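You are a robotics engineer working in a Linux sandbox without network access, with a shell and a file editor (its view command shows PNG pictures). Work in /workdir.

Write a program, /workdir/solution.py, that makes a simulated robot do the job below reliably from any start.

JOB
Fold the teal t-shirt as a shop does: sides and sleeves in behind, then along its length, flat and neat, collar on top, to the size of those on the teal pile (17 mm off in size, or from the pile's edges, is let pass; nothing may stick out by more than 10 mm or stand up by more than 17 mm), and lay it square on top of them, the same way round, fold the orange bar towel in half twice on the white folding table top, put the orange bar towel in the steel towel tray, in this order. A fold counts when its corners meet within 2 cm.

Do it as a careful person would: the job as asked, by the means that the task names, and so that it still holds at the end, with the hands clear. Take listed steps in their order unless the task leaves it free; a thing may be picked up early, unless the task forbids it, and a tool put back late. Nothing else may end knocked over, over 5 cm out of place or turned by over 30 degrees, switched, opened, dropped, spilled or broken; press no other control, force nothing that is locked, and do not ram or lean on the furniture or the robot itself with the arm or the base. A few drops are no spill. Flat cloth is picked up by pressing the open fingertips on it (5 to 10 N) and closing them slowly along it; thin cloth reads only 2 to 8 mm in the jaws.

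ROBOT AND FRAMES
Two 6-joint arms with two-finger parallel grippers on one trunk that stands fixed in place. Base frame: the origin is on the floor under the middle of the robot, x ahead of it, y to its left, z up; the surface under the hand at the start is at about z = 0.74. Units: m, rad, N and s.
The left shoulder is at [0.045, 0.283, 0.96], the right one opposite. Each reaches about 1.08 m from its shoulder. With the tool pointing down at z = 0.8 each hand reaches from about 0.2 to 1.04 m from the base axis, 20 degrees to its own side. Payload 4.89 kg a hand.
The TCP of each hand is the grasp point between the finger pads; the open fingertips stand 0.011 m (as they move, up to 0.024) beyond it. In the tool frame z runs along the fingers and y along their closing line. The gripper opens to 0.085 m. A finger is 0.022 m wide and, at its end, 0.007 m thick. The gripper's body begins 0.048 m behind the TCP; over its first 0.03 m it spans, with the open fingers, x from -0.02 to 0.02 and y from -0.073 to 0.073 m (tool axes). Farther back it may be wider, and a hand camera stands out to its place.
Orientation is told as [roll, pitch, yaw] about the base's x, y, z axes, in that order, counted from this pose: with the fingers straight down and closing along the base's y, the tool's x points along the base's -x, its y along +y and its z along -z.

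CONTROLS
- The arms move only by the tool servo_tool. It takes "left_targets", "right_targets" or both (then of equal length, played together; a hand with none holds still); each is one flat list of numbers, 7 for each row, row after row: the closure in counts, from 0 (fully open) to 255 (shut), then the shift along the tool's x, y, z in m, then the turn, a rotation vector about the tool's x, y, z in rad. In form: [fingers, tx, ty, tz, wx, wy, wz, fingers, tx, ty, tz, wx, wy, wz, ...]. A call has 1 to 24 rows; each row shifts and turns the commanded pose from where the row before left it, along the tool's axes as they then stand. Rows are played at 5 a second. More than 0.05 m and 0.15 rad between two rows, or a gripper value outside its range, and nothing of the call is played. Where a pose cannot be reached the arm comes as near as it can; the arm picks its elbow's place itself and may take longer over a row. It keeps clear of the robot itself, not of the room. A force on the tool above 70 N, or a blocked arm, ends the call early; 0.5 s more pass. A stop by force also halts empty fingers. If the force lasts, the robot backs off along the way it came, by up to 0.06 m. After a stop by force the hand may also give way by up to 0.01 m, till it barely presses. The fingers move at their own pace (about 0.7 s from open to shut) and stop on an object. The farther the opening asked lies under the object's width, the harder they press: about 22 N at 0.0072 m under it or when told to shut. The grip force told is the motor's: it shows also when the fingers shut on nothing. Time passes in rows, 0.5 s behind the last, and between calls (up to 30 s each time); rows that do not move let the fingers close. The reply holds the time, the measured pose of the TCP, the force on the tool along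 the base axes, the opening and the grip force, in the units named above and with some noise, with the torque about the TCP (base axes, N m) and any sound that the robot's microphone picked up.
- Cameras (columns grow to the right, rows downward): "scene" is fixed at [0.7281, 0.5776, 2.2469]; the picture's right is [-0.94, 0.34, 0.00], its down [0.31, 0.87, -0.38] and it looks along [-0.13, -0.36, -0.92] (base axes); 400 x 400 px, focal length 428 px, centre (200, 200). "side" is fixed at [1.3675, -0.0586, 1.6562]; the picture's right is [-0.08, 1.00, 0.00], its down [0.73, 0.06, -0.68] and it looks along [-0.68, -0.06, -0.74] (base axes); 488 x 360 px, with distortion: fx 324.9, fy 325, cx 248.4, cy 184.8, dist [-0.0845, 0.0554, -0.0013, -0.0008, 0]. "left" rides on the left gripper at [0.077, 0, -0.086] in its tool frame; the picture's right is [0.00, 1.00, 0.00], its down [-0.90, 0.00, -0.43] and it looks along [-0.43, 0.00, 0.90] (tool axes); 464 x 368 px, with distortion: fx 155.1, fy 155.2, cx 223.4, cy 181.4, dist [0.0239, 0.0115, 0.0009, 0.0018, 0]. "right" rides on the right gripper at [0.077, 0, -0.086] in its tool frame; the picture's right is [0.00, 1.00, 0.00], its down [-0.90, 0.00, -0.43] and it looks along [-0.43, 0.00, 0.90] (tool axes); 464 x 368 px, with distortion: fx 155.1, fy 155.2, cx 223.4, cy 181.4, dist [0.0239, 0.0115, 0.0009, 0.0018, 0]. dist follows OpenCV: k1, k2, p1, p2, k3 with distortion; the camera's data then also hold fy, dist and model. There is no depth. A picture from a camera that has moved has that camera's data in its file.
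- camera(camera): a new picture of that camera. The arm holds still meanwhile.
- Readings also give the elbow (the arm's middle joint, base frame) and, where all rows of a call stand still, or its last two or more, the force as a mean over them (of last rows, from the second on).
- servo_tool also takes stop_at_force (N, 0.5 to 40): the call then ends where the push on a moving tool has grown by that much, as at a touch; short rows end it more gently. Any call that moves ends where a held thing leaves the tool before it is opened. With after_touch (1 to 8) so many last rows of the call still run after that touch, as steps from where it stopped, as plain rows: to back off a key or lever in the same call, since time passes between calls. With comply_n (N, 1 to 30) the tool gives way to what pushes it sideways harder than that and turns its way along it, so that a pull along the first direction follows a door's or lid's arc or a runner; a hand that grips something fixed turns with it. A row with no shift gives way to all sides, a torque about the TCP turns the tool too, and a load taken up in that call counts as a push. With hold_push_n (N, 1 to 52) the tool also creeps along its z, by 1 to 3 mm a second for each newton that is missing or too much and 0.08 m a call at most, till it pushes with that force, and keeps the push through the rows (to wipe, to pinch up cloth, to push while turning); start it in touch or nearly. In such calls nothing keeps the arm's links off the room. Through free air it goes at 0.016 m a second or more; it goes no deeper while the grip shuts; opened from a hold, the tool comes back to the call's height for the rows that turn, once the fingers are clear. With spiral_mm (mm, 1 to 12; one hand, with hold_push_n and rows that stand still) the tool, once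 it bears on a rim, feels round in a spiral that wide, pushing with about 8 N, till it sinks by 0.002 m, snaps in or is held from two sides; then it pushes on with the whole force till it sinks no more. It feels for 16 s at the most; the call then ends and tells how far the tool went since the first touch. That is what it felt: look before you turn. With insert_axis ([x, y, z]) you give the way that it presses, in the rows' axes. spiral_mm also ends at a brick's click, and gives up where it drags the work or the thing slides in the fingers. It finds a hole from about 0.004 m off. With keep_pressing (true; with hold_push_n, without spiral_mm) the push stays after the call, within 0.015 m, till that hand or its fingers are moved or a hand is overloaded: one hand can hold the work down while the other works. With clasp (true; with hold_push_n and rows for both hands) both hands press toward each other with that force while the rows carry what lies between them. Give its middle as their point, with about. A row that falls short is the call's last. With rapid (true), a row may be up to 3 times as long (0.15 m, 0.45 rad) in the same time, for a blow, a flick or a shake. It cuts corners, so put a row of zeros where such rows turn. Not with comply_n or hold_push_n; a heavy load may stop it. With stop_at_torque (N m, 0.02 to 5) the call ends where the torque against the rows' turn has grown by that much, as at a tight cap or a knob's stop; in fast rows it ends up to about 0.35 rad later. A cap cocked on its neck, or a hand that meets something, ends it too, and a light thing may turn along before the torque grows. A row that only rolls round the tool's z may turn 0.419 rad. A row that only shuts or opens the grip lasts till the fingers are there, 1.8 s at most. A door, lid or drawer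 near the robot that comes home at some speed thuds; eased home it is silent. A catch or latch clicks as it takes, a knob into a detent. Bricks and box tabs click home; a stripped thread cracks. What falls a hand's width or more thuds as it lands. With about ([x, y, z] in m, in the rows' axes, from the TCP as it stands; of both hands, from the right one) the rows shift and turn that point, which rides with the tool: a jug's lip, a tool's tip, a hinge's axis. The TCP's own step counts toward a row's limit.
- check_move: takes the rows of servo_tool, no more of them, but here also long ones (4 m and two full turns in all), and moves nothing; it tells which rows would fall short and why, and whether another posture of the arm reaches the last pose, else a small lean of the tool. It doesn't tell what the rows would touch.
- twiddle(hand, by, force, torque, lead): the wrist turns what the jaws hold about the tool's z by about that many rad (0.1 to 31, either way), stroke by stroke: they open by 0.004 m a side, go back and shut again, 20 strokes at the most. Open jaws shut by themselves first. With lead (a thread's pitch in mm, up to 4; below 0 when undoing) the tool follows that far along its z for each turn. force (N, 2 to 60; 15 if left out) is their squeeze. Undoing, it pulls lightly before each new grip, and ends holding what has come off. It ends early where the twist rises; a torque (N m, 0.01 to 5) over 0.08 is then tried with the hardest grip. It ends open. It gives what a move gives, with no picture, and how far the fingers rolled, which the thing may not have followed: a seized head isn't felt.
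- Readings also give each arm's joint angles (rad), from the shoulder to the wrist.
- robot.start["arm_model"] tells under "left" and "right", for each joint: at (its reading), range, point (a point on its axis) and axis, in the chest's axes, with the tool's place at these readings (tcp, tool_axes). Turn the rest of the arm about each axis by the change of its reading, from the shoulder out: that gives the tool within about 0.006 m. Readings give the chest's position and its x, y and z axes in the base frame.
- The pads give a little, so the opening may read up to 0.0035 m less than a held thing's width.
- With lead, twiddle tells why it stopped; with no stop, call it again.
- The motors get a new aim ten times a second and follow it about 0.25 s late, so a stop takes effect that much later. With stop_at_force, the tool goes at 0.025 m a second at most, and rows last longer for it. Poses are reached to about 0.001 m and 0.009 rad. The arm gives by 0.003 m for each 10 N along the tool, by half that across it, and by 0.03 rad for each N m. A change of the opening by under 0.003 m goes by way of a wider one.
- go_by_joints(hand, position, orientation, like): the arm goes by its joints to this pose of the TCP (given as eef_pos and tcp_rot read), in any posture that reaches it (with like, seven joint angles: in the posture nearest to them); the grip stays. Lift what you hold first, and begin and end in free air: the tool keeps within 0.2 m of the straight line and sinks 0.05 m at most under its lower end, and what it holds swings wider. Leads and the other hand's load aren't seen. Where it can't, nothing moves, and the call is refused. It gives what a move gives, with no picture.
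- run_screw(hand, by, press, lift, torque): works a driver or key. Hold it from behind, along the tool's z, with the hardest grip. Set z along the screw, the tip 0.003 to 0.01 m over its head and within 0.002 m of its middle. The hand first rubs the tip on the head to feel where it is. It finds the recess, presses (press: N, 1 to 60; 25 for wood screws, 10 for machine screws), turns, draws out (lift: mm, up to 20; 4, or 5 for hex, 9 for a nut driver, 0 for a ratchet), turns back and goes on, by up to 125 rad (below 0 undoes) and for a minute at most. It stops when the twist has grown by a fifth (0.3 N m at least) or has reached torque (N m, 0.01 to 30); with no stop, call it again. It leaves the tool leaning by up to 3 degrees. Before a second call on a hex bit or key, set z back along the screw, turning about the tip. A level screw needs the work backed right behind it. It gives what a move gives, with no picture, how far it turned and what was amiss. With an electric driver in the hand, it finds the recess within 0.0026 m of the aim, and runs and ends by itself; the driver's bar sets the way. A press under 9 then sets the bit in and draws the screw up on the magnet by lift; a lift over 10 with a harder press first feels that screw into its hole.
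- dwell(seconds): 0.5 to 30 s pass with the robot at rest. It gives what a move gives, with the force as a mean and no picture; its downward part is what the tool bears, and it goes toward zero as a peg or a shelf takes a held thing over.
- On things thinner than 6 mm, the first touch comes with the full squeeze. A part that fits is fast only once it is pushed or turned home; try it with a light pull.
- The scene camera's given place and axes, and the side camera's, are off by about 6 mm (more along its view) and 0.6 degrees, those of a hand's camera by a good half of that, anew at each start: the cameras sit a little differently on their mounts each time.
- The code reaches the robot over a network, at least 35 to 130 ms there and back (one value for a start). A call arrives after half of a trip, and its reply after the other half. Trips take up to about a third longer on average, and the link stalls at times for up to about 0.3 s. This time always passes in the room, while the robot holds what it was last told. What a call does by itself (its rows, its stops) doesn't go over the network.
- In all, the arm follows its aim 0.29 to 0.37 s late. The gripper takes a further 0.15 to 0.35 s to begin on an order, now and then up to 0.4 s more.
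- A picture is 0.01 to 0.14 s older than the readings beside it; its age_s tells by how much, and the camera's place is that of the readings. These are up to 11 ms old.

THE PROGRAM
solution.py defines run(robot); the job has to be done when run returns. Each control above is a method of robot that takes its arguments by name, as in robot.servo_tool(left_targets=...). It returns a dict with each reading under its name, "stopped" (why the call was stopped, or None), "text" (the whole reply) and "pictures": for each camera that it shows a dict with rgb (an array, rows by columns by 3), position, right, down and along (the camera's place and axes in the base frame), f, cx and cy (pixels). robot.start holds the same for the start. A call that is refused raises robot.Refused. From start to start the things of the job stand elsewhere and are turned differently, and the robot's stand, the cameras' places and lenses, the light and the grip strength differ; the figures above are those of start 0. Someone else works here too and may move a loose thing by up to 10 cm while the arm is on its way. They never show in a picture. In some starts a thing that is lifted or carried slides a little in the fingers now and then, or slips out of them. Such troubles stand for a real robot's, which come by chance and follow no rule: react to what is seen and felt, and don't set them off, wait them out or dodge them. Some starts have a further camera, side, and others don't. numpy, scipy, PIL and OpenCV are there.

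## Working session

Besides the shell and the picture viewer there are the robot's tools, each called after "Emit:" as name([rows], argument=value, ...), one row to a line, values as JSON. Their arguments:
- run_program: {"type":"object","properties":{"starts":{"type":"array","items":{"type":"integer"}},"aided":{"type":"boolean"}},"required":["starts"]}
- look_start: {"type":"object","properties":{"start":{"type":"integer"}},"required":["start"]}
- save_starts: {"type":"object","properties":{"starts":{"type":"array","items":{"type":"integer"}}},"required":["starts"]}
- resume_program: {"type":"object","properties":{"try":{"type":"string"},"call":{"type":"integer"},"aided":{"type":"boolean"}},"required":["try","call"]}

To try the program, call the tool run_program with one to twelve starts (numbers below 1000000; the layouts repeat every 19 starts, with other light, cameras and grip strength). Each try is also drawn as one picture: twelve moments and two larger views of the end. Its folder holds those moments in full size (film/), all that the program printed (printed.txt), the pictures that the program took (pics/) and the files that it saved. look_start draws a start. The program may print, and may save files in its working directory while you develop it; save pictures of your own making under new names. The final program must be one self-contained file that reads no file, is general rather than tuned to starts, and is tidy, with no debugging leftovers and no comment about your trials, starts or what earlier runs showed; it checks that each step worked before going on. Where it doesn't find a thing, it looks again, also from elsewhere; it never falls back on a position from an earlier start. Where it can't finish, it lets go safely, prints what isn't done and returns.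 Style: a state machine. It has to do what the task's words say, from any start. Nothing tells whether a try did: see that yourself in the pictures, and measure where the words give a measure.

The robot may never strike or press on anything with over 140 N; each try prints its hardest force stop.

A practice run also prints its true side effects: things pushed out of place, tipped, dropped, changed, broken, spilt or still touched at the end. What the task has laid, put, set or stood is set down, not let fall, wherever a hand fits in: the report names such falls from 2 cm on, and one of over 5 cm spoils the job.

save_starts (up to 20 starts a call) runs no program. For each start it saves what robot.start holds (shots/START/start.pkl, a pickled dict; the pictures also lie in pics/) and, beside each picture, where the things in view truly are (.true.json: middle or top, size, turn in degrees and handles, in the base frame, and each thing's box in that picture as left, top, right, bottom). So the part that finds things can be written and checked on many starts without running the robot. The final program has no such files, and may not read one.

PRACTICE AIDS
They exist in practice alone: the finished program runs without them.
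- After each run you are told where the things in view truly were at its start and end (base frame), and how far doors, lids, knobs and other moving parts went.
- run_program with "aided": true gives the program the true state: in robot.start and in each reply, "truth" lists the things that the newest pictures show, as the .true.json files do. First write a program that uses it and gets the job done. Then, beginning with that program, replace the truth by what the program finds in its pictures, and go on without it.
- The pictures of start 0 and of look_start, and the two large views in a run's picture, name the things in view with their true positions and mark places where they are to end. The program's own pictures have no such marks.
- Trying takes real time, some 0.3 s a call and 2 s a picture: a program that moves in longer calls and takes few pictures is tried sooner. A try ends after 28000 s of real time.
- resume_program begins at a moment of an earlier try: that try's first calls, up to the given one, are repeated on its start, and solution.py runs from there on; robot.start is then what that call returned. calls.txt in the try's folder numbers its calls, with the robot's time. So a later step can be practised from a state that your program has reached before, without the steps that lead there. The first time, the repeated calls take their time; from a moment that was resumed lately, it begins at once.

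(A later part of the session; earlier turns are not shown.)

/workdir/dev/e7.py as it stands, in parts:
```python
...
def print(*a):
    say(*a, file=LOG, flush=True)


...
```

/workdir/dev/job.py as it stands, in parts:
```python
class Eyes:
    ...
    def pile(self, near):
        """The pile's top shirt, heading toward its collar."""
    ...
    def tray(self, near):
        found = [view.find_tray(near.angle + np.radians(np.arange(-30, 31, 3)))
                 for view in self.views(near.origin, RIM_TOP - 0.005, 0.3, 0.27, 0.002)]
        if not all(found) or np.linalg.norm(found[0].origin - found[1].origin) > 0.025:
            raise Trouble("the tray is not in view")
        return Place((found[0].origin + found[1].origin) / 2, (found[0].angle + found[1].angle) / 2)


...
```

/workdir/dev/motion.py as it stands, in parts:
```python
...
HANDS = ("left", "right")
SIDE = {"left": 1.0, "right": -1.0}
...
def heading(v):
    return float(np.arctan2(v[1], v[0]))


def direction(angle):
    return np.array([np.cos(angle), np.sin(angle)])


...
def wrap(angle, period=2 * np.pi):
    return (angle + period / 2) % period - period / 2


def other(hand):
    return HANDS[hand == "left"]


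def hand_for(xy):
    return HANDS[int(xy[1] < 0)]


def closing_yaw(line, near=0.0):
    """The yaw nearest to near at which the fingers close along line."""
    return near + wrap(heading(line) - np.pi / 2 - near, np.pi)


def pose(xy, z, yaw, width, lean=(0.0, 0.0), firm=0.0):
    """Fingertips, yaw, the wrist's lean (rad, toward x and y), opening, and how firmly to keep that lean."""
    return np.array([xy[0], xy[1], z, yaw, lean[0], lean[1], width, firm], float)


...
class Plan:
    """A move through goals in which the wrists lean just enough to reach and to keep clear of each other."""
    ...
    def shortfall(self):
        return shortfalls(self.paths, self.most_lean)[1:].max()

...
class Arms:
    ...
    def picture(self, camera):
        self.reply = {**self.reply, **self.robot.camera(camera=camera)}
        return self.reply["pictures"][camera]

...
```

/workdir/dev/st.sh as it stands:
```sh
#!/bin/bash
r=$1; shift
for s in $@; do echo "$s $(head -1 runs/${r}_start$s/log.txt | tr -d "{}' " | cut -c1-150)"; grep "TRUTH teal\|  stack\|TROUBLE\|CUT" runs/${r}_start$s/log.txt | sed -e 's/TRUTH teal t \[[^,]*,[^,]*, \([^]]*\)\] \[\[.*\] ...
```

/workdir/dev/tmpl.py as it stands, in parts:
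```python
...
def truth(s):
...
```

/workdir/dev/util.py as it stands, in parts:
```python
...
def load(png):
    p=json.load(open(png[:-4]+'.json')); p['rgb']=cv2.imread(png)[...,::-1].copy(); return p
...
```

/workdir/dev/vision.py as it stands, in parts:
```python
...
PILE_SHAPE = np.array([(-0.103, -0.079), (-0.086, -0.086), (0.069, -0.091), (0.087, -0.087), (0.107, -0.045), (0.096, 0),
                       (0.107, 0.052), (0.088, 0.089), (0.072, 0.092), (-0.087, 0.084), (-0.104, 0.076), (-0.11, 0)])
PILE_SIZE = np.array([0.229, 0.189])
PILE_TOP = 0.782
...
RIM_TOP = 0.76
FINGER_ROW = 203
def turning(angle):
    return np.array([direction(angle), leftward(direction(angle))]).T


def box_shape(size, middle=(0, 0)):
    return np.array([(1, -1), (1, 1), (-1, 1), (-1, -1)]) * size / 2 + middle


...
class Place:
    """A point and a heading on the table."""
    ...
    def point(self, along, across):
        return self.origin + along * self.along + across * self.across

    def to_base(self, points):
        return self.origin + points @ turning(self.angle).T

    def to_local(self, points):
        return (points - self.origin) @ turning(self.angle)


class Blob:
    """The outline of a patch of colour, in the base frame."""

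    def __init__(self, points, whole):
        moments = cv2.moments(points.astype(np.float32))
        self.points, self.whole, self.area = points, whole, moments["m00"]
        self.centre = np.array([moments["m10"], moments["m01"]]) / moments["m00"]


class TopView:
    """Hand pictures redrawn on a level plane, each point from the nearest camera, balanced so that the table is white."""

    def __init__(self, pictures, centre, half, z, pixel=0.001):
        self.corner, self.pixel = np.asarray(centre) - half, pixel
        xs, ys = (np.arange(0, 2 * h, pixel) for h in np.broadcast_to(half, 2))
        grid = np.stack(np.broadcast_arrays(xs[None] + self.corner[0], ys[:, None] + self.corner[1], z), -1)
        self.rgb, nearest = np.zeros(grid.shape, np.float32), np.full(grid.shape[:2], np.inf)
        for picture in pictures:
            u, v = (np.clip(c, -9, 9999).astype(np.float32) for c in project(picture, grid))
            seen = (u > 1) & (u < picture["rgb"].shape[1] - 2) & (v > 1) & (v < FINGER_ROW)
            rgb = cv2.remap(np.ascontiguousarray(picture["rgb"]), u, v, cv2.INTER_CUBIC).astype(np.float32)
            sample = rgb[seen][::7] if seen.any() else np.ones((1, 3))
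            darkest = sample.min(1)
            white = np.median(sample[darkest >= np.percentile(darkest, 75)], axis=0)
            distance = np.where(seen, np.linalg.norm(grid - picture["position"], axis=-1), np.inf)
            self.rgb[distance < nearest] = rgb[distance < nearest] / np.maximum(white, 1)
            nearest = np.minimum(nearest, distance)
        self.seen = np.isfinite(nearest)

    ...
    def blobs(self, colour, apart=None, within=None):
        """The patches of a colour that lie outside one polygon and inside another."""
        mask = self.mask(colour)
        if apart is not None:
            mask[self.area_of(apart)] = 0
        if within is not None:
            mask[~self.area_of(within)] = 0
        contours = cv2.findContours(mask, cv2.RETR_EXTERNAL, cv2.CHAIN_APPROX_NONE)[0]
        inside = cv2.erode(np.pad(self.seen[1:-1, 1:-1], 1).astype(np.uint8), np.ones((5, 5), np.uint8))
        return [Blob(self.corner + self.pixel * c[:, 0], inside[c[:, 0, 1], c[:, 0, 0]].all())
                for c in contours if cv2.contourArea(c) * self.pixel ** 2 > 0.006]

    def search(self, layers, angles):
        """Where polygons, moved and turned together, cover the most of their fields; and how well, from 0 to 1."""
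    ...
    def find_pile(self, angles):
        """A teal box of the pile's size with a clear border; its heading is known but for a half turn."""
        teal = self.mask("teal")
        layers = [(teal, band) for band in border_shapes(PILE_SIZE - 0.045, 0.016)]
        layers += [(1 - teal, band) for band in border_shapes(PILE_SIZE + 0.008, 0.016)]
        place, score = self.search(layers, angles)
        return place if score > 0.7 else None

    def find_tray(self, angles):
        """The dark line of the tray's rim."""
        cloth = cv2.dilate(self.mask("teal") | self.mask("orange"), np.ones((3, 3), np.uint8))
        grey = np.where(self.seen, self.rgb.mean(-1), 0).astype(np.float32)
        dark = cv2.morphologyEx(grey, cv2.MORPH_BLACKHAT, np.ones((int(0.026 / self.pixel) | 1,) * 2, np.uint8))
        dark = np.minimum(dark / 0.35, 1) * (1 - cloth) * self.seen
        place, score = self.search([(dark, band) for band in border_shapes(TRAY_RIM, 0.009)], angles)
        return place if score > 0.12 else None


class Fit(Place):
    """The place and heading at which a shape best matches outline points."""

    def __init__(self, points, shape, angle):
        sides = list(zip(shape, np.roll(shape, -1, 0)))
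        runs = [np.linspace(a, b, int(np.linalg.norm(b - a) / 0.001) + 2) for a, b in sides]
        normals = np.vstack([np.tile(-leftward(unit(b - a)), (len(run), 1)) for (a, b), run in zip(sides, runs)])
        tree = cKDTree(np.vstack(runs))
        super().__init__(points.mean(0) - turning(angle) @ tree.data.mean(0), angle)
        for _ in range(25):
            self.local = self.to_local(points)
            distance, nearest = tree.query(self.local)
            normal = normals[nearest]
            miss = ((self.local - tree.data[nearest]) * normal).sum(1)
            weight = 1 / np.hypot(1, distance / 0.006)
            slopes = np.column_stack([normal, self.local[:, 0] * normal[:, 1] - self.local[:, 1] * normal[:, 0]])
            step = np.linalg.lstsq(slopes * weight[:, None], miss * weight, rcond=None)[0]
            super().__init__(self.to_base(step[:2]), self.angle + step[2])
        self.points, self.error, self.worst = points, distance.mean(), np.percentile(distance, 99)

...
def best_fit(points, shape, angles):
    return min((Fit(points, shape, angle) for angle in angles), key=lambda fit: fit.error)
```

View /workdir/dev/o.png

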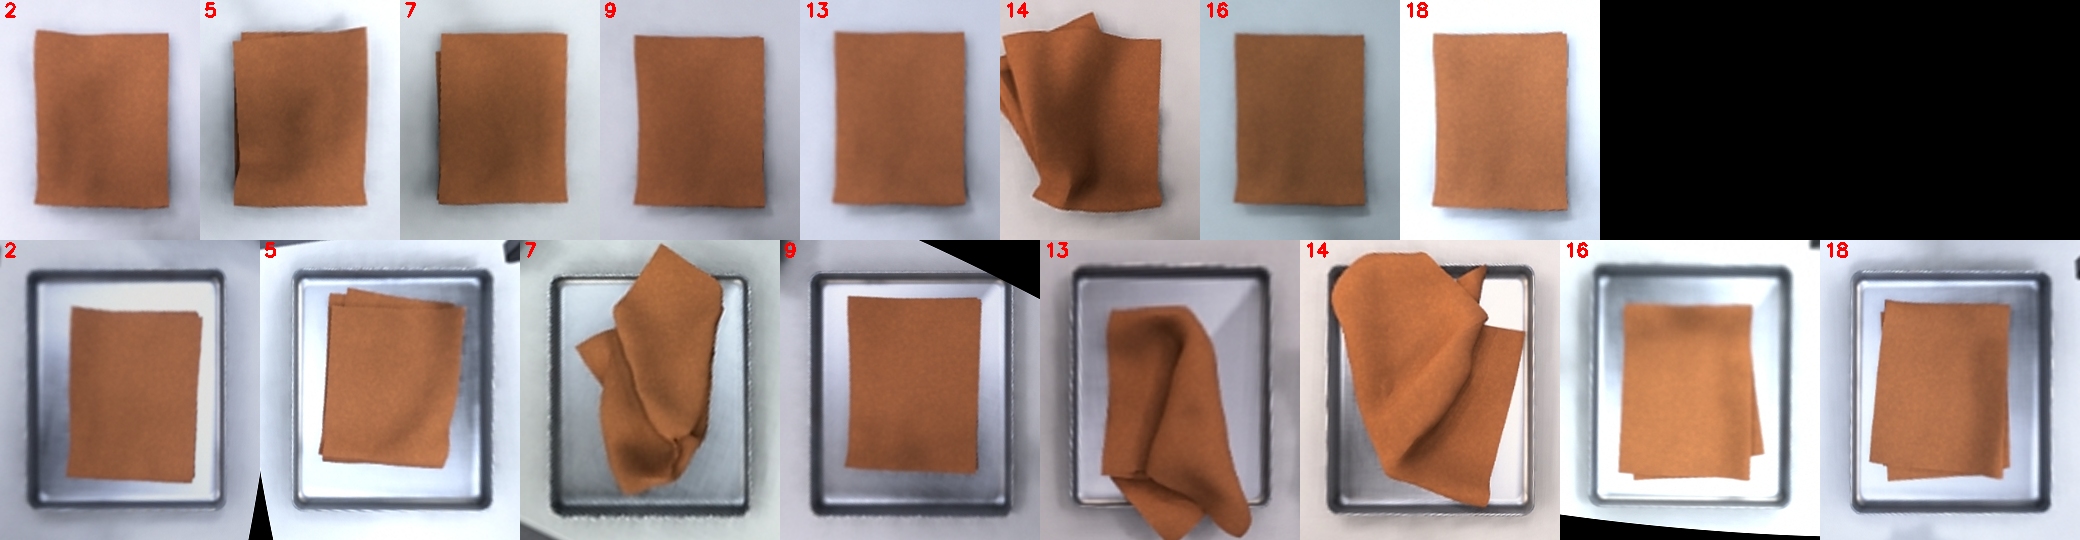

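```bash
cd /workdir; for s in 7 13 14 9 2; do echo "== $s"; sed -n '/FOLD_TOWEL_TWICE/,$p' runs/010_start$s/log.txt | grep "gathered\|shut\|carried\|CUT" | sed -e 's/ real=[0-9]*//' | cut -c1-170; done; sed -n 1,3p runs/010_start13/calls.txt | cut -c1-300
```

```text
== 7
   gathered t=354.4  | r [0.643, -0.015, 0.742, 1.669, 0.004, -0.091] w14.2 f1 Fz3.7
   shut t=363.0  | r [0.643, -0.015, 0.743, 1.667, 0.003, -0.089] w3.9 f23 Fz-0.6
   carried t=364.4  | r [0.642, -0.015, 0.771, 1.667, 0.005, -0.098] w3.9 f23 Fz-0.4
   shut t=367.1  | l [0.63, 0.083, 0.759, -1.471, -0.007, 0.094] w5.9 f22 Fz1.1
   carried t=371.1  | r [0.534, -0.028, 0.767, 1.667, 0.007, -0.1] w3.9 f23 Fz0.4 | l [0.523, 0.071, 0.771, -1.471, -0.007, 0.094] w5.9 f23 Fz0.2
   gathered t=410.2  | r [0.537, 0.027, 0.742, -1.44, -0.106, -0.014] w15.6 f1 Fz2.8
   shut t=412.2  | r [0.537, 0.026, 0.743, -1.438, -0.102, -0.012] w12.3 f20 Fz2.4
   carried t=414.8  | r [0.594, 0.034, 0.929, -1.438, -0.003, -0.0] w12.3 f20 Fz-0.5
   carried t=418.6  | r [0.788, -0.394, 0.931, 0.44, 0.001, 0.003] w2.4 f8 Fz0.1
   carried t=422.0  | r [0.871, -0.573, 0.765, 0.441, -0.004, 0.0] w2.4 f8 Fz-0.3
== 13
   gathered t=352.8  | l [0.637, 0.017, 0.742, -1.637, 0.006, 0.092] w15.8 f1 Fz3.6
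   shut t=354.7  | l [0.637, 0.016, 0.742, -1.635, 0.001, 0.093] w3.7 f21 Fz4.2
   carried t=356.1  | l [0.636, 0.017, 0.77, -1.635, 0.004, 0.092] w3.7 f21 Fz-0.8
   shut t=358.6  | r [0.629, -0.083, 0.76, 1.503, -0.006, -0.094] w4.9 f21 Fz0.4
   carried t=362.8  | l [0.527, 0.025, 0.77, -1.637, 0.002, 0.092] w3.7 f21 Fz-0.6 | r [0.52, -0.074, 0.768, 1.503, -0.008, -0.094] w4.6 f20 Fz-1.1
   gathered t=400.3  | l [0.534, -0.027, 0.743, 1.496, -0.101, 0.005] w16.1 f0 Fz4.4
   shut t=402.3  | l [0.534, -0.027, 0.743, 1.499, -0.105, 0.004] w12.9 f19 Fz5.8
   carried t=404.9  | l [0.594, -0.032, 0.93, 1.497, 0.001, -0.001] w12.4 f18 Fz-1.2
   carried t=408.5  | l [0.495, 0.401, 0.929, -0.052, 0.002, -0.003] w12.0 f17 Fz-0.2
   carried t=412.0  | l [0.504, 0.594, 0.766, -0.049, -0.002, -0.002] w12.0 f17 Fz-0.1
== 14
   gathered t=354.5  | l [0.653, 0.013, 0.742, -1.756, 0.018, 0.087] w16.4 f3 Fz3.8
   shut t=356.9  | l [0.653, 0.013, 0.743, -1.756, 0.018, 0.087] w8.5 f17 Fz6.2
   carried t=358.3  | l [0.652, 0.013, 0.771, -1.756, 0.021, 0.096] w2.3 f3 Fz0.8
   shut t=361.0  | r [0.632, -0.078, 0.76, 1.379, -0.018, -0.097] w2.3 f24 Fz0.1
   carried t=365.1  | l [0.544, 0.034, 0.771, -1.756, 0.02, 0.096] w2.7 f3 Fz0.8 | r [0.524, -0.058, 0.767, 1.379, -0.018, -0.097] w2.3 f24 Fz-0.2
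   gathered t=401.2  | l [0.547, -0.009, 0.741, 1.325, -0.091, 0.025] w15.9 f0 Fz3.5
   shut t=403.1  | l [0.548, -0.009, 0.742, 1.325, -0.097, 0.026] w2.7 f21 Fz3.5
   gathered t=409.4  | l [0.552, -0.011, 0.742, 1.325, -0.096, 0.028] w15.5 f0 Fz2.5
   shut t=416.9  | l [0.552, -0.011, 0.742, 1.325, -0.097, 0.029] w2.9 f20 Fz3.9
   gathered t=423.0  | l [0.556, -0.011, 0.741, 1.323, -0.09, 0.026] w16.4 f0 Fz2.8
   shut t=424.8  | l [0.556, -0.011, 0.742, 1.325, -0.097, 0.028] w3.5 f19 Fz3.6
   carried t=427.3  | l [0.615, -0.027, 0.929, 1.325, -0.001, -0.002] w3.0 f19 Fz-1.3
   carried t=430.9  | l [0.696, 0.427, 0.93, 1.607, 0.0, -0.002] w3.0 f19 Fz-0.3
   carried t=434.4  | l [0.5, 0.42, 0.765, 1.607, 0.0, -0.002] w3.0 f17 Fz-0.6
== 9
   gathered t=364.3  | l [0.639, 0.013, 0.743, -1.616, -0.001, 0.092] w14.7 f1 Fz4.2
   shut t=372.9  | l [0.639, 0.013, 0.743, -1.616, -0.001, 0.092] w4.0 f23 Fz0.4
   carried t=374.2  | l [0.639, 0.013, 0.76, -1.616, -0.001, 0.092] w4.0 f24 Fz0.0
   shut t=377.3  | r [0.631, -0.08, 0.75, 1.529, -0.002, -0.096] w5.0 f23 Fz0.6
   carried t=381.4  | l [0.528, 0.018, 0.769, -1.616, -0.001, 0.092] w4.0 f24 Fz0.6 | r [0.52, -0.076, 0.769, 1.529, -0.002, -0.096] w4.5 f24 Fz-0.3
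   CUT time: 419.4 left_eef_pos: [0.5329, -0.034, 0.7666] left_tcp_rot: [-0.099, -0.002, 1.508] left_wrist_force: [0.0, 0.3, 1.3] left_moment: [-0.01, -0.02, 0.01] left_g
   gathered t=419.4 stopped in row 10 (left hand): the held thing left the tool; the commanded pose is now the measured one | l [0.535, -0.034, 0.743, 1.508, -0.099, 0.00
   shut t=420.9  | l [0.535, -0.034, 0.743, 1.508, -0.099, 0.004] w4.9 f24 Fz1.3
   carried t=423.5  | l [0.594, -0.038, 0.93, 1.508, 0.002, 0.003] w4.2 f24 Fz-0.2
   carried t=427.3  | l [0.548, 0.401, 0.93, 0.44, -0.002, 0.005] w4.2 f23 Fz0.9
   carried t=430.8  | l [0.466, 0.578, 0.765, 0.44, -0.002, 0.005] w4.2 f24 Fz-0.7
== 2
   gathered t=333.8  | l [0.648, 0.015, 0.742, -1.742, 0.014, 0.091] w16.1 f1 Fz3.4
   shut t=336.1  | l [0.648, 0.015, 0.742, -1.742, 0.013, 0.093] w3.2 f41 Fz4.7
   carried t=337.5  | l [0.647, 0.016, 0.77, -1.742, 0.012, 0.092] w3.2 f41 Fz-0.1
   shut t=340.1  | r [0.629, -0.082, 0.759, 1.407, -0.019, -0.094] w4.3 f41 Fz0.9
   carried t=344.2  | l [0.538, 0.034, 0.77, -1.742, 0.013, 0.093] w3.2 f41 Fz0.3 | r [0.521, -0.063, 0.765, 1.407, -0.019, -0.094] w4.3 f40 Fz-0.7
   gathered t=380.1  | l [0.538, -0.018, 0.742, 1.428, -0.098, 0.017] w15.9 f3 Fz5.1
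   shut t=381.6  | l [0.539, -0.018, 0.745, 1.426, -0.107, 0.016] w6.2 f28 Fz10.4
   carried t=384.1  | l [0.598, -0.027, 0.93, 1.433, -0.002, -0.001] w4.0 f41 Fz0.8
   carried t=387.5  | l [0.68, 0.395, 0.929, 1.73, -0.002, -0.0] w4.0 f40 Fz-0.4
   carried t=391.0  | l [0.488, 0.362, 0.765, 1.731, -0.002, -0.0] w4.0 f40 Fz-0.4
1 3.3 s servo_tool
2 3.4 s camera
3 3.5 s camera
```

```bash
cd /workdir; python - <<'E'
import glob,re,collections
D=collections.defaultdict(list)
for f in sorted(glob.glob('runs/01[012]_start*/log.txt')):
    st=None; L=open(f).read().split('\n')
    for i,l in enumerate(L):
        if re.match(r'^[A-Z_]+ t=',l): st=l.split()[0]
        if l.strip().startswith('shut'):
            nxt=next((x for x in L[i+1:] if x.strip().startswith('carried')),'')
            last=[x for x in L[i+1:i+9] if x.strip().startswith('carried')]
            for m in re.finditer(r'\| (\w) \[.*?\] w([\d.]+) f(\d+)',l):
                n=re.search(r'\| %s \[.*?\] w([\d.]+) f(\d+)'%m[1],nxt)
                D[st].append((float(m[2]),int(m[3]),(float(n[1]),int(n[2])) if n else None))
for k,v in D.items():
    print(k,len(v)); print(' '.join(f'{w}/{f}>{n[0]}/{n[1]}' if n else f'{w}/{f}' for w,f,n in sorted(v,key=lambda t:t[0])))
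E
```

```text
FOLD_FIRST_SIDE 48
3.0/27>3.0/27 3.0/45>3.0/45 3.1/32>3.1/32 3.1/40>3.1/40 3.2/28>3.2/28 3.2/19>3.2/20 3.2/33>3.2/33 3.2/40>3.2/40 3.3/24>3.3/24 3.3/26>3.3/26 3.4/45>3.4/45 3.4/30>3.4/30 3.4/40>3.4/39 3.5/18>3.5/19 3.5/23>3.5/23 3.6/22>3.6/21 3.6/22>3.6/22 3.6/15>3.6/15 3.6/28>3.6/28 3.6/40>3.6/39 3.6/19>3.6/20 3.6/22>3.6/22 3.6/26>3.6/27 3.6/24>3.6/24 3.6/32>3.6/32 3.6/36>3.6/37 3.6/28>3.6/27 3.6/23>3.6/22 3.6/23>3.6/23 3.7/21>3.7/21 3.7/21>3.7/20 3.7/23>3.7/23 3.7/28>3.7/28 3.8/22>3.8/22 3.8/33>3.8/33 3.8/26>3.8/27 3.8/28>3.8/28 3.9/21>3.9/22 3.9/39>3.9/39 3.9/22>3.9/23 4.0/24>4.0/24 4.0/24>4.0/24 4.0/23>4.0/24 4.1/23>4.1/23 4.1/20>3.6/19 4.1/17>4.1/17 4.3/17>4.3/17 4.7/41>4.7/41
FOLD_SECOND_SIDE 48
2.8/22>2.8/23 2.8/40>2.8/40 3.0/20>3.0/20 3.0/26>3.0/26 3.1/24>3.1/24 3.1/25>3.1/25 3.1/32>3.1/32 3.1/28>3.1/28 3.1/17>3.1/16 3.1/27>3.1/27 3.1/44>3.1/45 3.1/41>3.1/40 3.1/28>3.1/27 3.2/22>3.2/22 3.2/33>3.2/33 3.2/36>3.2/35 3.3/27>3.3/27 3.3/16>3.3/16 3.3/23>3.3/23 3.3/24>3.3/24 3.3/33>3.3/33 3.3/40>3.3/40 3.4/18>3.4/17 3.4/21>3.4/21 3.4/27>3.4/28 3.4/24>3.4/24 3.5/30>3.5/30 3.5/41>3.5/41 3.5/28>3.5/28 3.6/17>3.6/17 3.6/15>3.2/15 3.6/24>3.6/24 3.6/27>3.6/27 3.6/45>3.6/44 3.6/39>3.6/40 3.6/28>3.6/28 3.7/24>3.7/24 3.8/22>3.8/21 3.8/26>3.8/26 3.8/28>3.8/28 3.8/39>3.8/39 3.9/33>3.9/33 4.0/23>4.0/23 4.0/23>4.0/23 4.1/14>4.1/14 4.1/22>4.1/23 4.2/28>4.2/28 6.6/14>4.3/23
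STACK_SHIRT 50
5.7/28>5.7/28 5.8/28>5.8/28 5.9/22>5.9/22 6.0/34>5.8/33 6.0/30>6.0/29 6.0/23>6.0/24 6.1/23>6.1/22 6.2/20>6.2/19 6.2/11>6.2/11 6.2/28>5.6/27 6.3/18>5.9/18 6.3/28>6.3/28 6.3/26>6.3/26 6.4/18>6.4/16 6.5/17>5.8/16 6.6/20>6.6/19 6.7/21>6.1/19 6.7/36>6.7/35 6.8/18>6.4/17 6.9/19>6.4/18 6.9/21>6.9/21 6.9/16>6.0/15 6.9/17>6.4/15 6.9/17>6.2/16 7.0/19>6.4/18 7.0/18>7.0/18 7.0/25>7.0/24 7.0/17>7.0/17 7.0/23>6.6/21 7.0/21>6.9/20 7.1/19>6.7/18 7.1/16>6.3/15 7.1/33>7.1/33 7.1/24>6.7/24 7.1/24>7.1/24 7.1/23>7.1/22 7.1/19>6.5/17 7.2/16>6.8/14 7.2/24>7.2/24 7.2/22>6.6/22 7.3/19>6.8/17 7.3/29>7.3/29 7.3/20>6.7/19 7.4/16>7.4/15 7.4/18>7.2/18 7.4/20>7.4/20 7.5/22>7.1/21 7.5/20>6.9/19 7.5/16>7.1/15 8.2/32>8.2/32
FOLD_TOWEL_ONCE 16
2.3/45>2.3/44 2.3/33>2.3/32 2.3/33>2.3/33 2.3/18>2.3/18 2.3/24>2.3/23 2.4/41>2.4/42 2.4/23>2.4/23 2.4/24>2.4/24 2.5/16>2.5/16 2.5/22>2.5/23 2.5/24>2.5/23 2.5/40>2.5/39 2.6/21>2.6/21 2.6/16>2.6/16 2.6/40>2.6/39 2.8/15>2.6/14
FOLD_TOWEL_TWICE 16
2.3/24>2.3/24 2.8/45>2.8/45 3.2/41>3.2/41 3.2/39>3.2/40 3.5/33>3.5/33 3.7/21>3.7/21 3.9/45>3.9/45 3.9/23>3.9/23 4.0/23>4.0/24 4.3/41>4.3/40 4.5/40>4.5/40 4.9/21>4.6/20 5.0/20>5.0/20 5.0/23>4.5/24 5.9/22>5.9/23 8.5/17>2.3/3
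PUT_TOWEL_IN_TRAY 11
2.7/21>3.0/19 2.9/20>3.0/19 2.9/40>2.8/40 3.1/40>2.8/40 3.5/19>3.0/19 4.0/44>3.6/45 4.9/24>4.2/24 5.4/22>4.8/20 6.2/28>4.0/41 12.3/20>12.3/20 12.9/19>12.4/18
```

```bash
cd /workdir; bash dev/st.sh 011 0 1 2 3 4 5 6 7 10 14 16 17; python dev/vw.py 011 "[0,1,2,3,4,5,6,7,10,14,16,17]" NEATEN_STACK:1:0:0.0008 6
```

```text
0 FIRST_CREASE:(0.086,0.088),STRIP_WIDTH:(0.168,0.176),WAIST_GRIP:0.038
   0.742 0.748   0.745 0.765   0.747 0.765   0.794 0.815   stack [-0.111 -0.102] [0.123 0.093]   0.793 0.811   0.793 0.81   0.792 0.809   0.792 0.809   stack [-0.114 -0.102] [0.121 0.094]
1 FIRST_CREASE:(0.086,0.087),STRIP_WIDTH:(0.168,0.172),WAIST_GRIP:0.055,h1:0.095,h2:0.095
   0.742 0.748   0.745 0.761   0.747 0.764   0.798 0.827   stack [-0.111 -0.101] [0.117 0.094]   0.795 0.821   0.793 0.815   0.793 0.811   0.793 0.811   stack [-0.113 -0.101] [0.118 0.095]
2 FIRST_CREASE:(0.086,0.087),STRIP_WIDTH:(0.168,0.172),WAIST_GRIP:0.055,h1:0.115,h2:0.115
   0.742 0.748   0.745 0.762   0.748 0.772   0.797 0.823   stack [-0.104 -0.101] [0.122 0.103]   0.795 0.821   0.793 0.815   0.792 0.812   0.792 0.812   stack [-0.105 -0.101] [0.122 0.1  ]
3 FIRST_CREASE:(0.086,0.087),STRIP_WIDTH:(0.168,0.172),WAIST_GRIP:0.038,h1:0.115,h2:0.115
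   0.742 0.748   0.745 0.761   0.748 0.772   0.794 0.816   stack [-0.118 -0.118] [0.123 0.099]   0.793 0.815   0.792 0.813   0.792 0.811   0.792 0.811   stack [-0.117 -0.121] [0.121 0.099]
4 FIRST_CREASE:(0.086,0.087),STRIP_WIDTH:(0.168,0.172),WAIST_GRIP:0.038,h1:0.095,h2:0.095
   0.742 0.748   0.745 0.762   0.747 0.761   0.798 0.824   stack [-0.115 -0.1  ] [0.121 0.093]   0.795 0.821   0.794 0.817   0.793 0.812   0.793 0.812   stack [-0.116 -0.101] [0.122 0.09 ]
5 FIRST_CREASE:(0.086,0.088),STRIP_WIDTH:(0.168,0.176),WAIST_GRIP:0.038
   0.742 0.748   0.744 0.761   0.747 0.762   0.798 0.827   stack [-0.115 -0.102] [0.111 0.099]   0.795 0.819   0.793 0.813   0.792 0.812   0.792 0.812   stack [-0.117 -0.104] [0.114 0.101]
6 FIRST_CREASE:(0.086,0.087),STRIP_WIDTH:(0.168,0.172),WAIST_GRIP:0.055,h1:0.095,h2:0.095
   0.742 0.748   0.745 0.762   0.747 0.765   0.796 0.822   stack [-0.102 -0.104] [0.126 0.11 ]   0.794 0.816   0.792 0.813   0.791 0.812   0.791 0.812   stack [-0.108 -0.104] [0.124 0.11 ]
7 FIRST_CREASE:(0.086,0.094),STRIP_WIDTH:(0.168,0.186),WAIST_GRIP:0.055
   0.742 0.748   0.745 0.768   0.747 0.762   0.799 0.826   stack [-0.115 -0.108] [0.114 0.098]   0.798 0.826   0.794 0.817   0.793 0.814   0.793 0.814   stack [-0.114 -0.108] [0.118 0.094]
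10 FIRST_CREASE:(0.086,0.087),STRIP_WIDTH:(0.168,0.172),WAIST_GRIP:0.055,h1:0.115,h2:0.115
   0.742 0.748   0.745 0.76   0.748 0.77   0.797 0.822   stack [-0.115 -0.098] [0.117 0.091]   0.795 0.817   0.794 0.813   0.793 0.81   0.793 0.81   stack [-0.117 -0.099] [0.12  0.089]
14 FIRST_CREASE:(0.086,0.094),STRIP_WIDTH:(0.168,0.186),WAIST_GRIP:0.038
   0.742 0.748   0.744 0.762   0.747 0.764   0.794 0.822   stack [-0.116 -0.113] [0.118 0.104]   0.793 0.816   0.792 0.814   0.792 0.813   0.792 0.813   stack [-0.119 -0.111] [0.116 0.105]
16 FIRST_CREASE:(0.086,0.087),STRIP_WIDTH:(0.168,0.172),WAIST_GRIP:0.038,h1:0.115,h2:0.115
   0.742 0.748   0.745 0.76   0.748 0.769   0.794 0.823   stack [-0.12  -0.099] [0.108 0.096]   0.793 0.816   0.792 0.814   0.792 0.812   0.792 0.812   stack [-0.12  -0.101] [0.106 0.095]
17 FIRST_CREASE:(0.086,0.087),STRIP_WIDTH:(0.168,0.172),WAIST_GRIP:0.038,h1:0.095,h2:0.095
   0.742 0.748   0.745 0.762   0.747 0.766   0.796 0.821   stack [-0.114 -0.106] [0.124 0.097]   0.794 0.82   0.792 0.812   0.792 0.812   0.792 0.812   stack [-0.115 -0.108] [0.124 0.096]
```

View /workdir/dev/o.png

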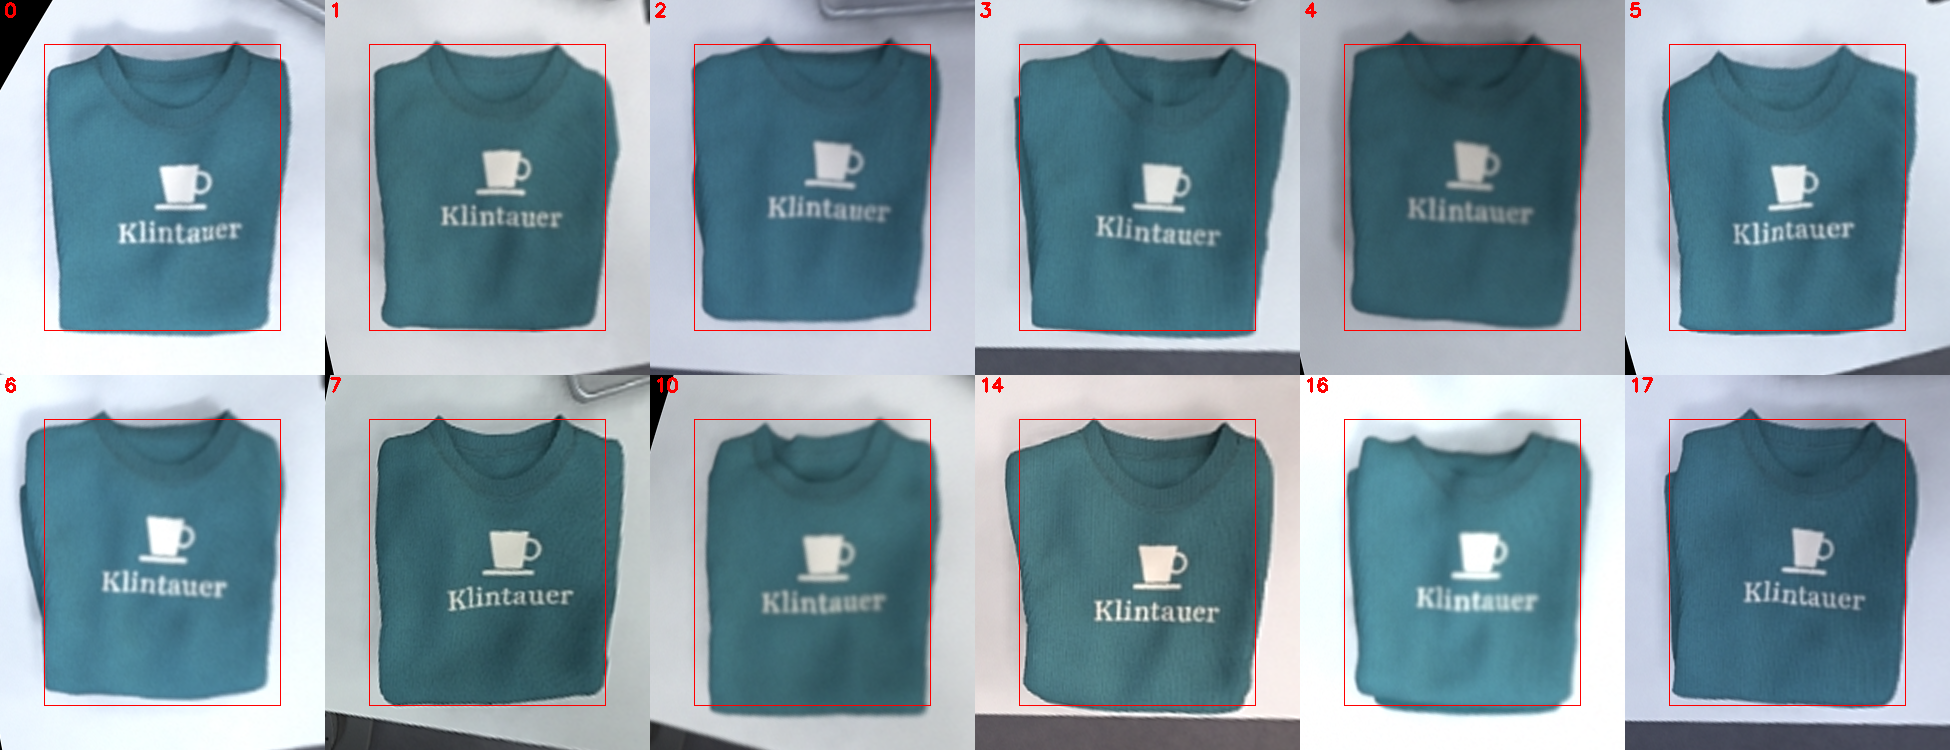

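```bash
cd /workdir; cat > /tmp/reachB.py <<'E'
import sys; sys.path.insert(0,'dev')
import runpy, numpy as np
from tmpl import truth
src=''.join(open(f).read() for f in ['dev/motion.py','dev/vision.py','dev/job.py'])
G={}; exec(src,G); globals().update(G)
for n in range(19):
    T=truth(n); o=T['folded teal t-shirt']; pile=Place(o['centre'][:2],np.radians(o['yaw']+90))
    C=np.array(T['teal t-shirt']['corners'])[:,:2]; hem=C[2:].mean(0); strip=Place(hem,heading(C[:2].mean(0)-hem))
    near=hand_for(pile.origin); far=other(near)
    side=SIDE[near]*np.sign(strip.across[1]); turn=wrap(pile.angle-strip.angle)
    yaws={h:closing_yaw(strip.along,-SIDE[h]*np.pi/2)+turn for h in HANDS}
    out=[]
    for g,s,z in ((0.05,-0.0825,0.817),(0.066,0.095,1.18),(0.066,-0.11,0.98),(0.066,0.075,0.81)):
        P={h:pose(pile.point(s,side*g*(1 if h==near else -1)),z,yaws[h],0) for h in HANDS}
        for ml in np.arange(0.0,1.75,0.1):
            pl=Plan(P,{h:[P[h]]*4 for h in HANDS},most_lean=max(ml,0.05))
            if pl.shortfall()<0.002: break
        else: ml=9
        out.append('%.1f'%ml+('' if ml<9 else '(%.0f)'%(1000*pl.shortfall())))
    print(n,near,np.round(pile.origin,2),'%.0f'%np.degrees(pile.angle),'turn %.0f'%np.degrees(turn),'A',out[0],'B',out[1:],'tray',np.round(T['towel tray']['top'][:2],2))
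E
python /tmp/reachB.py
```

```text
0 left [0.74 0.41] 209 turn 24 A 9.0(48) B ['0.7', '9.0(62)', '0.3'] tray [0.43 0.44]
1 right [ 0.58 -0.37] -10 turn -15 A 0.1 B ['0.7', '0.0', '0.2'] tray [ 0.88 -0.49]
2 left [0.83 0.3 ] 184 turn -1 A 9.0(6) B ['0.6', '9.0(16)', '0.2'] tray [0.54 0.37]
3 left [0.82 0.38] 181 turn -4 A 9.0(42) B ['0.8', '9.0(47)', '0.4'] tray [0.52 0.42]
4 left [0.7  0.44] 169 turn -16 A 0.7 B ['0.7', '0.8', '0.3'] tray [0.43 0.58]
5 right [ 0.57 -0.42] -14 turn -19 A 0.1 B ['0.9', '0.0', '0.4'] tray [ 0.92 -0.5 ]
6 left [0.77 0.4 ] 172 turn -13 A 9.0(16) B ['0.8', '9.0(19)', '0.4'] tray [0.44 0.5 ]
7 right [ 0.55 -0.4 ] 9 turn 4 A 0.1 B ['0.6', '0.1', '0.1'] tray [ 0.85 -0.52]
8 left [0.74 0.38] 196 turn 11 A 9.0(10) B ['0.6', '9.0(22)', '0.2'] tray [0.43 0.45]
9 left [0.78 0.42] 182 turn -3 A 9.0(43) B ['0.8', '9.0(47)', '0.4'] tray [0.49 0.53]
10 right [ 0.56 -0.38] 15 turn 10 A 0.1 B ['0.5', '0.1', '0.0'] tray [ 0.91 -0.45]
11 left [0.8  0.27] 177 turn -8 A 0.6 B ['0.5', '0.8', '0.0'] tray [0.5  0.36]
12 left [0.73 0.4 ] 178 turn -7 A 0.8 B ['0.6', '9.0(3)', '0.2'] tray [0.42 0.47]
13 left [0.76 0.49] 180 turn -5 A 9.0(77) B ['9.0(11)', '9.0(78)', '0.7'] tray [0.5  0.54]
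14 left [0.87 0.3 ] 181 turn -4 A 9.0(31) B ['0.7', '9.0(38)', '0.3'] tray [0.55 0.42]
15 left [0.82 0.34] 179 turn -6 A 9.0(15) B ['0.7', '9.0(21)', '0.3'] tray [0.56 0.44]
16 left [0.78 0.47] 182 turn -3 A 9.0(80) B ['9.0(7)', '9.0(82)', '0.6'] tray [0.45 0.55]
17 left [0.81 0.32] 181 turn -4 A 9.0(3) B ['0.6', '9.0(11)', '0.2'] tray [0.51 0.4 ]
18 left [0.73 0.38] 199 turn 14 A 9.0(6) B ['0.6', '9.0(18)', '0.2'] tray [0.42 0.44]
```

```bash
cd /workdir; cp dev/job.py dev/job_v1.py; cp dev/vision.py dev/vision_v1.py; cp dev/motion.py dev/motion_v1.py
python - <<'E'
s=open('dev/vision.py').read()
old=s[s.index('class Blob:'):s.index('class TopView:')]
new='''class Blob:
    """The outline of a patch of colour in the base frame, and which of its points are true edges, not the view's."""

    def __init__(self, points, true_edge=True):
        moments = cv2.moments(points.astype(np.float32))
        self.points, self.true_edge, self.area = points, true_edge, moments["m00"]
        self.centre = np.array([moments["m10"], moments["m01"]]) / moments["m00"]


'''
s=s.replace(old,new)
s=s.replace('''inside[c[:, 0, 1], c[:, 0, 0]].all())
                for c in contours if cv2.contourArea(c) * self.pixel ** 2 > 0.006]''','''inside[c[:, 0, 1], c[:, 0, 0]] > 0)
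                for c in contours if cv2.contourArea(c) * self.pixel ** 2 > 0.003]''')
s=s.replace('np.percentile(darkest, 75)','np.percentile(darkest, 85)')
s=s.replace('''    def find_tray(self, angles):''','''    def fit_pile(self, angles):
        """The pile's top shirt, heading toward its collar."""
        box = self.find_pile(angles)
        blobs = self.blobs("teal", within=box.to_base(box_shape(PILE_SIZE + 0.025))) if box else []
        if not blobs:
            return None
        blob = largest(blobs)
        points = blob.centre + (blob.points - blob.centre) * np.sqrt(Blob(PILE_SHAPE).area / blob.area)
        return best_fit(points, PILE_SHAPE, (box.angle, box.angle + np.pi))

    def find_tray(self, angles):''')
s=s.replace('''class TopView:''','''def largest(blobs):
    return max(blobs, key=lambda blob: blob.area)


class TopView:''')
s=s.replace('''    def to_local(self, points):
        return (points - self.origin) @ turning(self.angle)
''','''    def to_local(self, points):
        return (points - self.origin) @ turning(self.angle)

    def headings(self, step):
        """Headings round its own, so many degrees apart."""
        return self.angle + np.radians(np.arange(-30, 31, step))

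    def agrees(self, place, within):
        return np.linalg.norm(self.origin - place.origin) < within and abs(wrap(self.angle - place.angle)) < 0.15
''')
open('dev/vision.py','w').write(s)
E
cat > /tmp/hov.py <<'E'
import sys,glob,re; sys.path.insert(0,'dev')
from tmpl import load, truth
G={}; exec(''.join(open(f).read() for f in ['dev/motion.py','dev/vision.py']),G); globals().update(G)
for s in (0,2,3,5,6,7,9,10,13,14,16,18):
    L=open(f'runs/010_start{s}/log.txt').read().split('\n'); F=[f for f in sorted(glob.glob(f'runs/010_start{s}/pics/*.png')) if '/000_' not in f]
    T=truth(s); o=T['folded teal t-shirt']; pile=Place(o['centre'][:2],np.radians(o['yaw']+90)); apart=pile.to_base(box_shape(PILE_SIZE+0.035))
    o=T['towel tray']; tray=Place(o['top'][:2],np.radians(o['yaw'])); near=hand_for(pile.origin)
    out=[]; over=[]
    for i,l in enumerate(L):
        if re.match(r'^[A-Z_]+ t=',l): st=l.split()[0]
        if l.strip().startswith('pics'): pics=list(map(int,l.split()[1:3]))
        if l.strip().startswith('fit'): c=np.array(re.match(r'\s*fit \[(.*?)\]',l)[1].split(),float)
        if l.strip().startswith('hoverpics'):
            col='orange' if 'TOWEL' in st else 'teal'; k=int(l.split()[1])
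            bl=[largest(TopView([load(F[j])],np.array(load(F[j])['position'][:2]),0.4,0.745,0.002).blobs(col,apart)) for j in pics]
            cen=np.mean([b.centre for b in bl],0); pts=np.vstack([b.points-b.centre+cen for b in bl]); tree=cKDTree(pts)
            v=TopView([load(F[k]),load(F[k+1])],cen,0.4,0.745,0.002)
            E=np.vstack([b.points[b.true_edge] for b in v.blobs(col,apart)])
            q=lambda d:np.percentile(tree.query(E+d)[0],75)
            sh=[q(0.025*direction(a)) for a in np.arange(12)*np.pi/6]
            out.append('%d %.1f (%.0f %.0f)'%(len(E),1000*q(0),1000*min(sh),1000*np.median(sh)))
        if l.strip().startswith('overpics'):
            k=int(l.split()[1])
            if st=='STACK_SHIRT':
                p=load([f for f in F[k:k+2] if near in f][0]); f=TopView([p],pile.origin,0.27,PILE_TOP-0.01,0.002).fit_pile(pile.headings(6))
                over.append('pile '+('none' if not f else '%s %.0f'%((1000*pile.to_local(f.origin)).round(),np.degrees(wrap(f.angle-pile.angle)))))
            else:
                f=TopView([load(F[k])],tray.origin,0.27,RIM_TOP-0.005,0.002).find_tray(tray.headings(3))
                over.append('tray '+('none' if not f else '%s %.0f'%((1000*tray.to_local(f.origin)).round(),np.degrees(wrap(f.angle-tray.angle)))))
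    print(s,' | '.join(out),over)
E
python /tmp/hov.py
```

```text
0 215 1.2 (16 22) | 231 1.7 (18 22) | 360 5.0 (6 21) ['pile [1. 2.] -1']
2 218 1.5 (18 22) | 234 1.8 (18 21) | 372 6.1 (4 20) | 276 0.8 (18 23) | 379 7.3 (4 17) ['pile [15. -0.] -2', 'tray none', 'tray [2. 2.] 0']
3 221 2.4 (17 22) | 231 3.4 (15 22) | 364 3.1 (2 18) ['pile [-1. -0.] -1']
5 256 4.1 (15 21) | 258 3.1 (15 23) | 371 3.1 (2 18) | 305 5.6 (16 22) | 413 3.7 (4 17) ['pile [66.  2.] -171', 'tray none', 'tray none']
6 236 7.2 (16 23) | 252 2.6 (16 23) | 382 5.4 (4 19) ['pile [ 5. -7.] -0']
7 246 1.0 (16 21) | 245 2.3 (11 21) | 359 2.8 (3 19) | 279 3.7 (16 21) | 375 4.7 (5 18) ['pile [90. 12.] -176', 'tray none', 'tray [ 5. -3.] 0']
9 227 4.0 (15 23) | 254 4.3 (16 22) | 370 1.6 (2 18) | 290 4.3 (17 21) | 390 5.6 (6 17) ['pile [-1. -1.] -1', 'tray none', 'tray [ 0. -4.] 3']
10 237 2.7 (11 21) | 249 2.9 (14 20) | 372 6.1 (6 22) ['pile [15.  1.] -1']
13 225 3.3 (18 22) | 234 3.4 (15 22) | 355 2.3 (4 18) | 282 2.4 (17 22) | 380 5.9 (6 19) ['pile [ 4. -2.] -1', 'tray none', 'tray [-2.  6.] -3']
14 222 3.4 (15 23) | 226 5.4 (15 22) | 368 4.6 (3 18) | 284 5.7 (16 24) | 397 2.8 (7 19) ['pile [-2. -4.] -1', 'tray none', 'tray [-0. -4.] 0']
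16 220 5.4 (13 23) | 241 5.8 (14 22) | 366 3.9 (2 19) | 284 3.5 (17 21) | 374 7.0 (7 17) ['pile [3. 3.] -1', 'tray none', 'tray [-6.  3.] -3']
18 232 6.1 (15 22) | 248 2.0 (19 22) | 374 4.7 (5 19) | 297 4.3 (17 23) | 405 3.4 (3 18) ['pile [ 8. -5.] -2', 'tray none', 'tray [-4.  6.] 0']
```

```bash
cd /workdir; python - <<'E'
s=open('dev/vision.py').read()
s=s.replace('''    """The outline of a patch of colour in the base frame, and which of its points are true edges, not the view's."""

    def __init__(self, points, true_edge=True):
        moments = cv2.moments(points.astype(np.float32))
        self.points, self.true_edge, self.area = points, true_edge, moments["m00"]
''','''    """The outline of a patch of colour in the base frame; its edge is the part that the view does not cut off."""

    def __init__(self, points, in_view=slice(None)):
        moments = cv2.moments(points.astype(np.float32))
        self.points, self.edge, self.area = points, points[in_view], moments["m00"]
        self.whole = len(self.edge) == len(points)
''')
s=s.replace('def __init__(self, pictures, centre, half, z, pixel=0.001):','def __init__(self, pictures, centre, half, z, pixel=0.001, blind=0):')
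s=s.replace('''(v > 1) & (v < FINGER_ROW)
''','''(v > 1) & (v < FINGER_ROW)
            seen &= np.abs(u - picture["cx"]) >= blind
''')
s=s.replace('''    def __init__(self, points, shape, angle):
''','''    def __init__(self, points, shape, angle, origin=None):
''')
s=s.replace('''super().__init__(points.mean(0) - turning(angle) @ tree.data.mean(0), angle)''','''super().__init__(points.mean(0) - turning(angle) @ tree.data.mean(0) if origin is None else origin, angle)''')
open('dev/vision.py','w').write(s)
s=open('/tmp/hov.py').read().replace('b.points[b.true_edge]','b.edge')
s=s.replace("f=TopView([p],pile.origin,0.27,PILE_TOP-0.01,0.002).fit_pile(pile.headings(6))\n","""pts=largest(TopView([p],pile.origin,0.27,PILE_TOP-0.01,0.002,50).blobs('teal')).edge
                old=Place(pile.point(0.05,-0.04),pile.angle+0.2); loc=old.to_local(pts); f=Fit(pts,PILE_SHAPE*1.04,old.angle,old.point(loc[:,0].min()+0.11,loc[:,1].mean())); over.append('%.4f %d'%(f.error,len(pts)))
""").replace("print(s,' | '.join(out),over)","print(s,over)")
open('/tmp/hov.py','w').write(s)
E
python /tmp/hov.py
```

```text
0 ['0.0013 231', 'pile [3. 2.] -1']
2 ['0.0021 202', 'pile [11.  0.] 0', 'tray none', 'tray [2. 2.] 0']
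3 ['0.0012 254', 'pile [ 1. -0.] -1']
5 ['0.0167 228', 'pile [ 6. -0.] 1', 'tray none', 'tray none']
6 ['0.0017 220', 'pile [ 4. -7.] 0']
7 ['0.0167 239', 'pile [2. 0.] -0', 'tray none', 'tray [ 5. -3.] 0']
9 ['0.0017 252', 'pile [ 2. -0.] -0', 'tray none', 'tray [ 0. -4.] 3']
10 ['0.0154 208', 'pile [ 9. -0.] 1']
13 ['0.0023 331', 'pile [ 5. -1.] -1', 'tray none', 'tray [-2.  6.] -3']
14 ['0.0013 245', 'pile [ 0. -3.] -1', 'tray none', 'tray [-0. -4.] 0']
16 ['0.0026 287', 'pile [6. 4.] -1', 'tray none', 'tray [-6.  3.] -3']
18 ['0.0017 207', 'pile [10. -5.] 0', 'tray none', 'tray [-4.  6.] 0']
```

```bash
cd /workdir; cat >> /tmp/hov.py <<'E'
E
python - <<'E'
s=open('/tmp/hov.py').read()
s=s.replace("over.append('%.4f %d'%(f.error,len(pts)))","over.append('%.4f %d'%(f.error,len(pts))); v=TopView([p],pile.origin,0.27,PILE_TOP-0.01,0.002,50); im=(v.rgb.clip(0,1)*255).astype(np.uint8)[...,::-1].copy(); q=((pts-v.corner)/0.002).round().astype(int); im[q[:,1],q[:,0]]=(0,0,255); IM.append(im[:270,:270])")
s=s.replace("for s in (0,2","IM=[]\nfor s in (0,2")+"\ncv2.imwrite('dev/o.png',np.vstack([np.hstack(IM[:6]),np.hstack(IM[6:])]))\n"
open('/tmp/hov2.py','w').write(s)
E
python /tmp/hov2.py >/dev/null
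```

```text
(no output)
```

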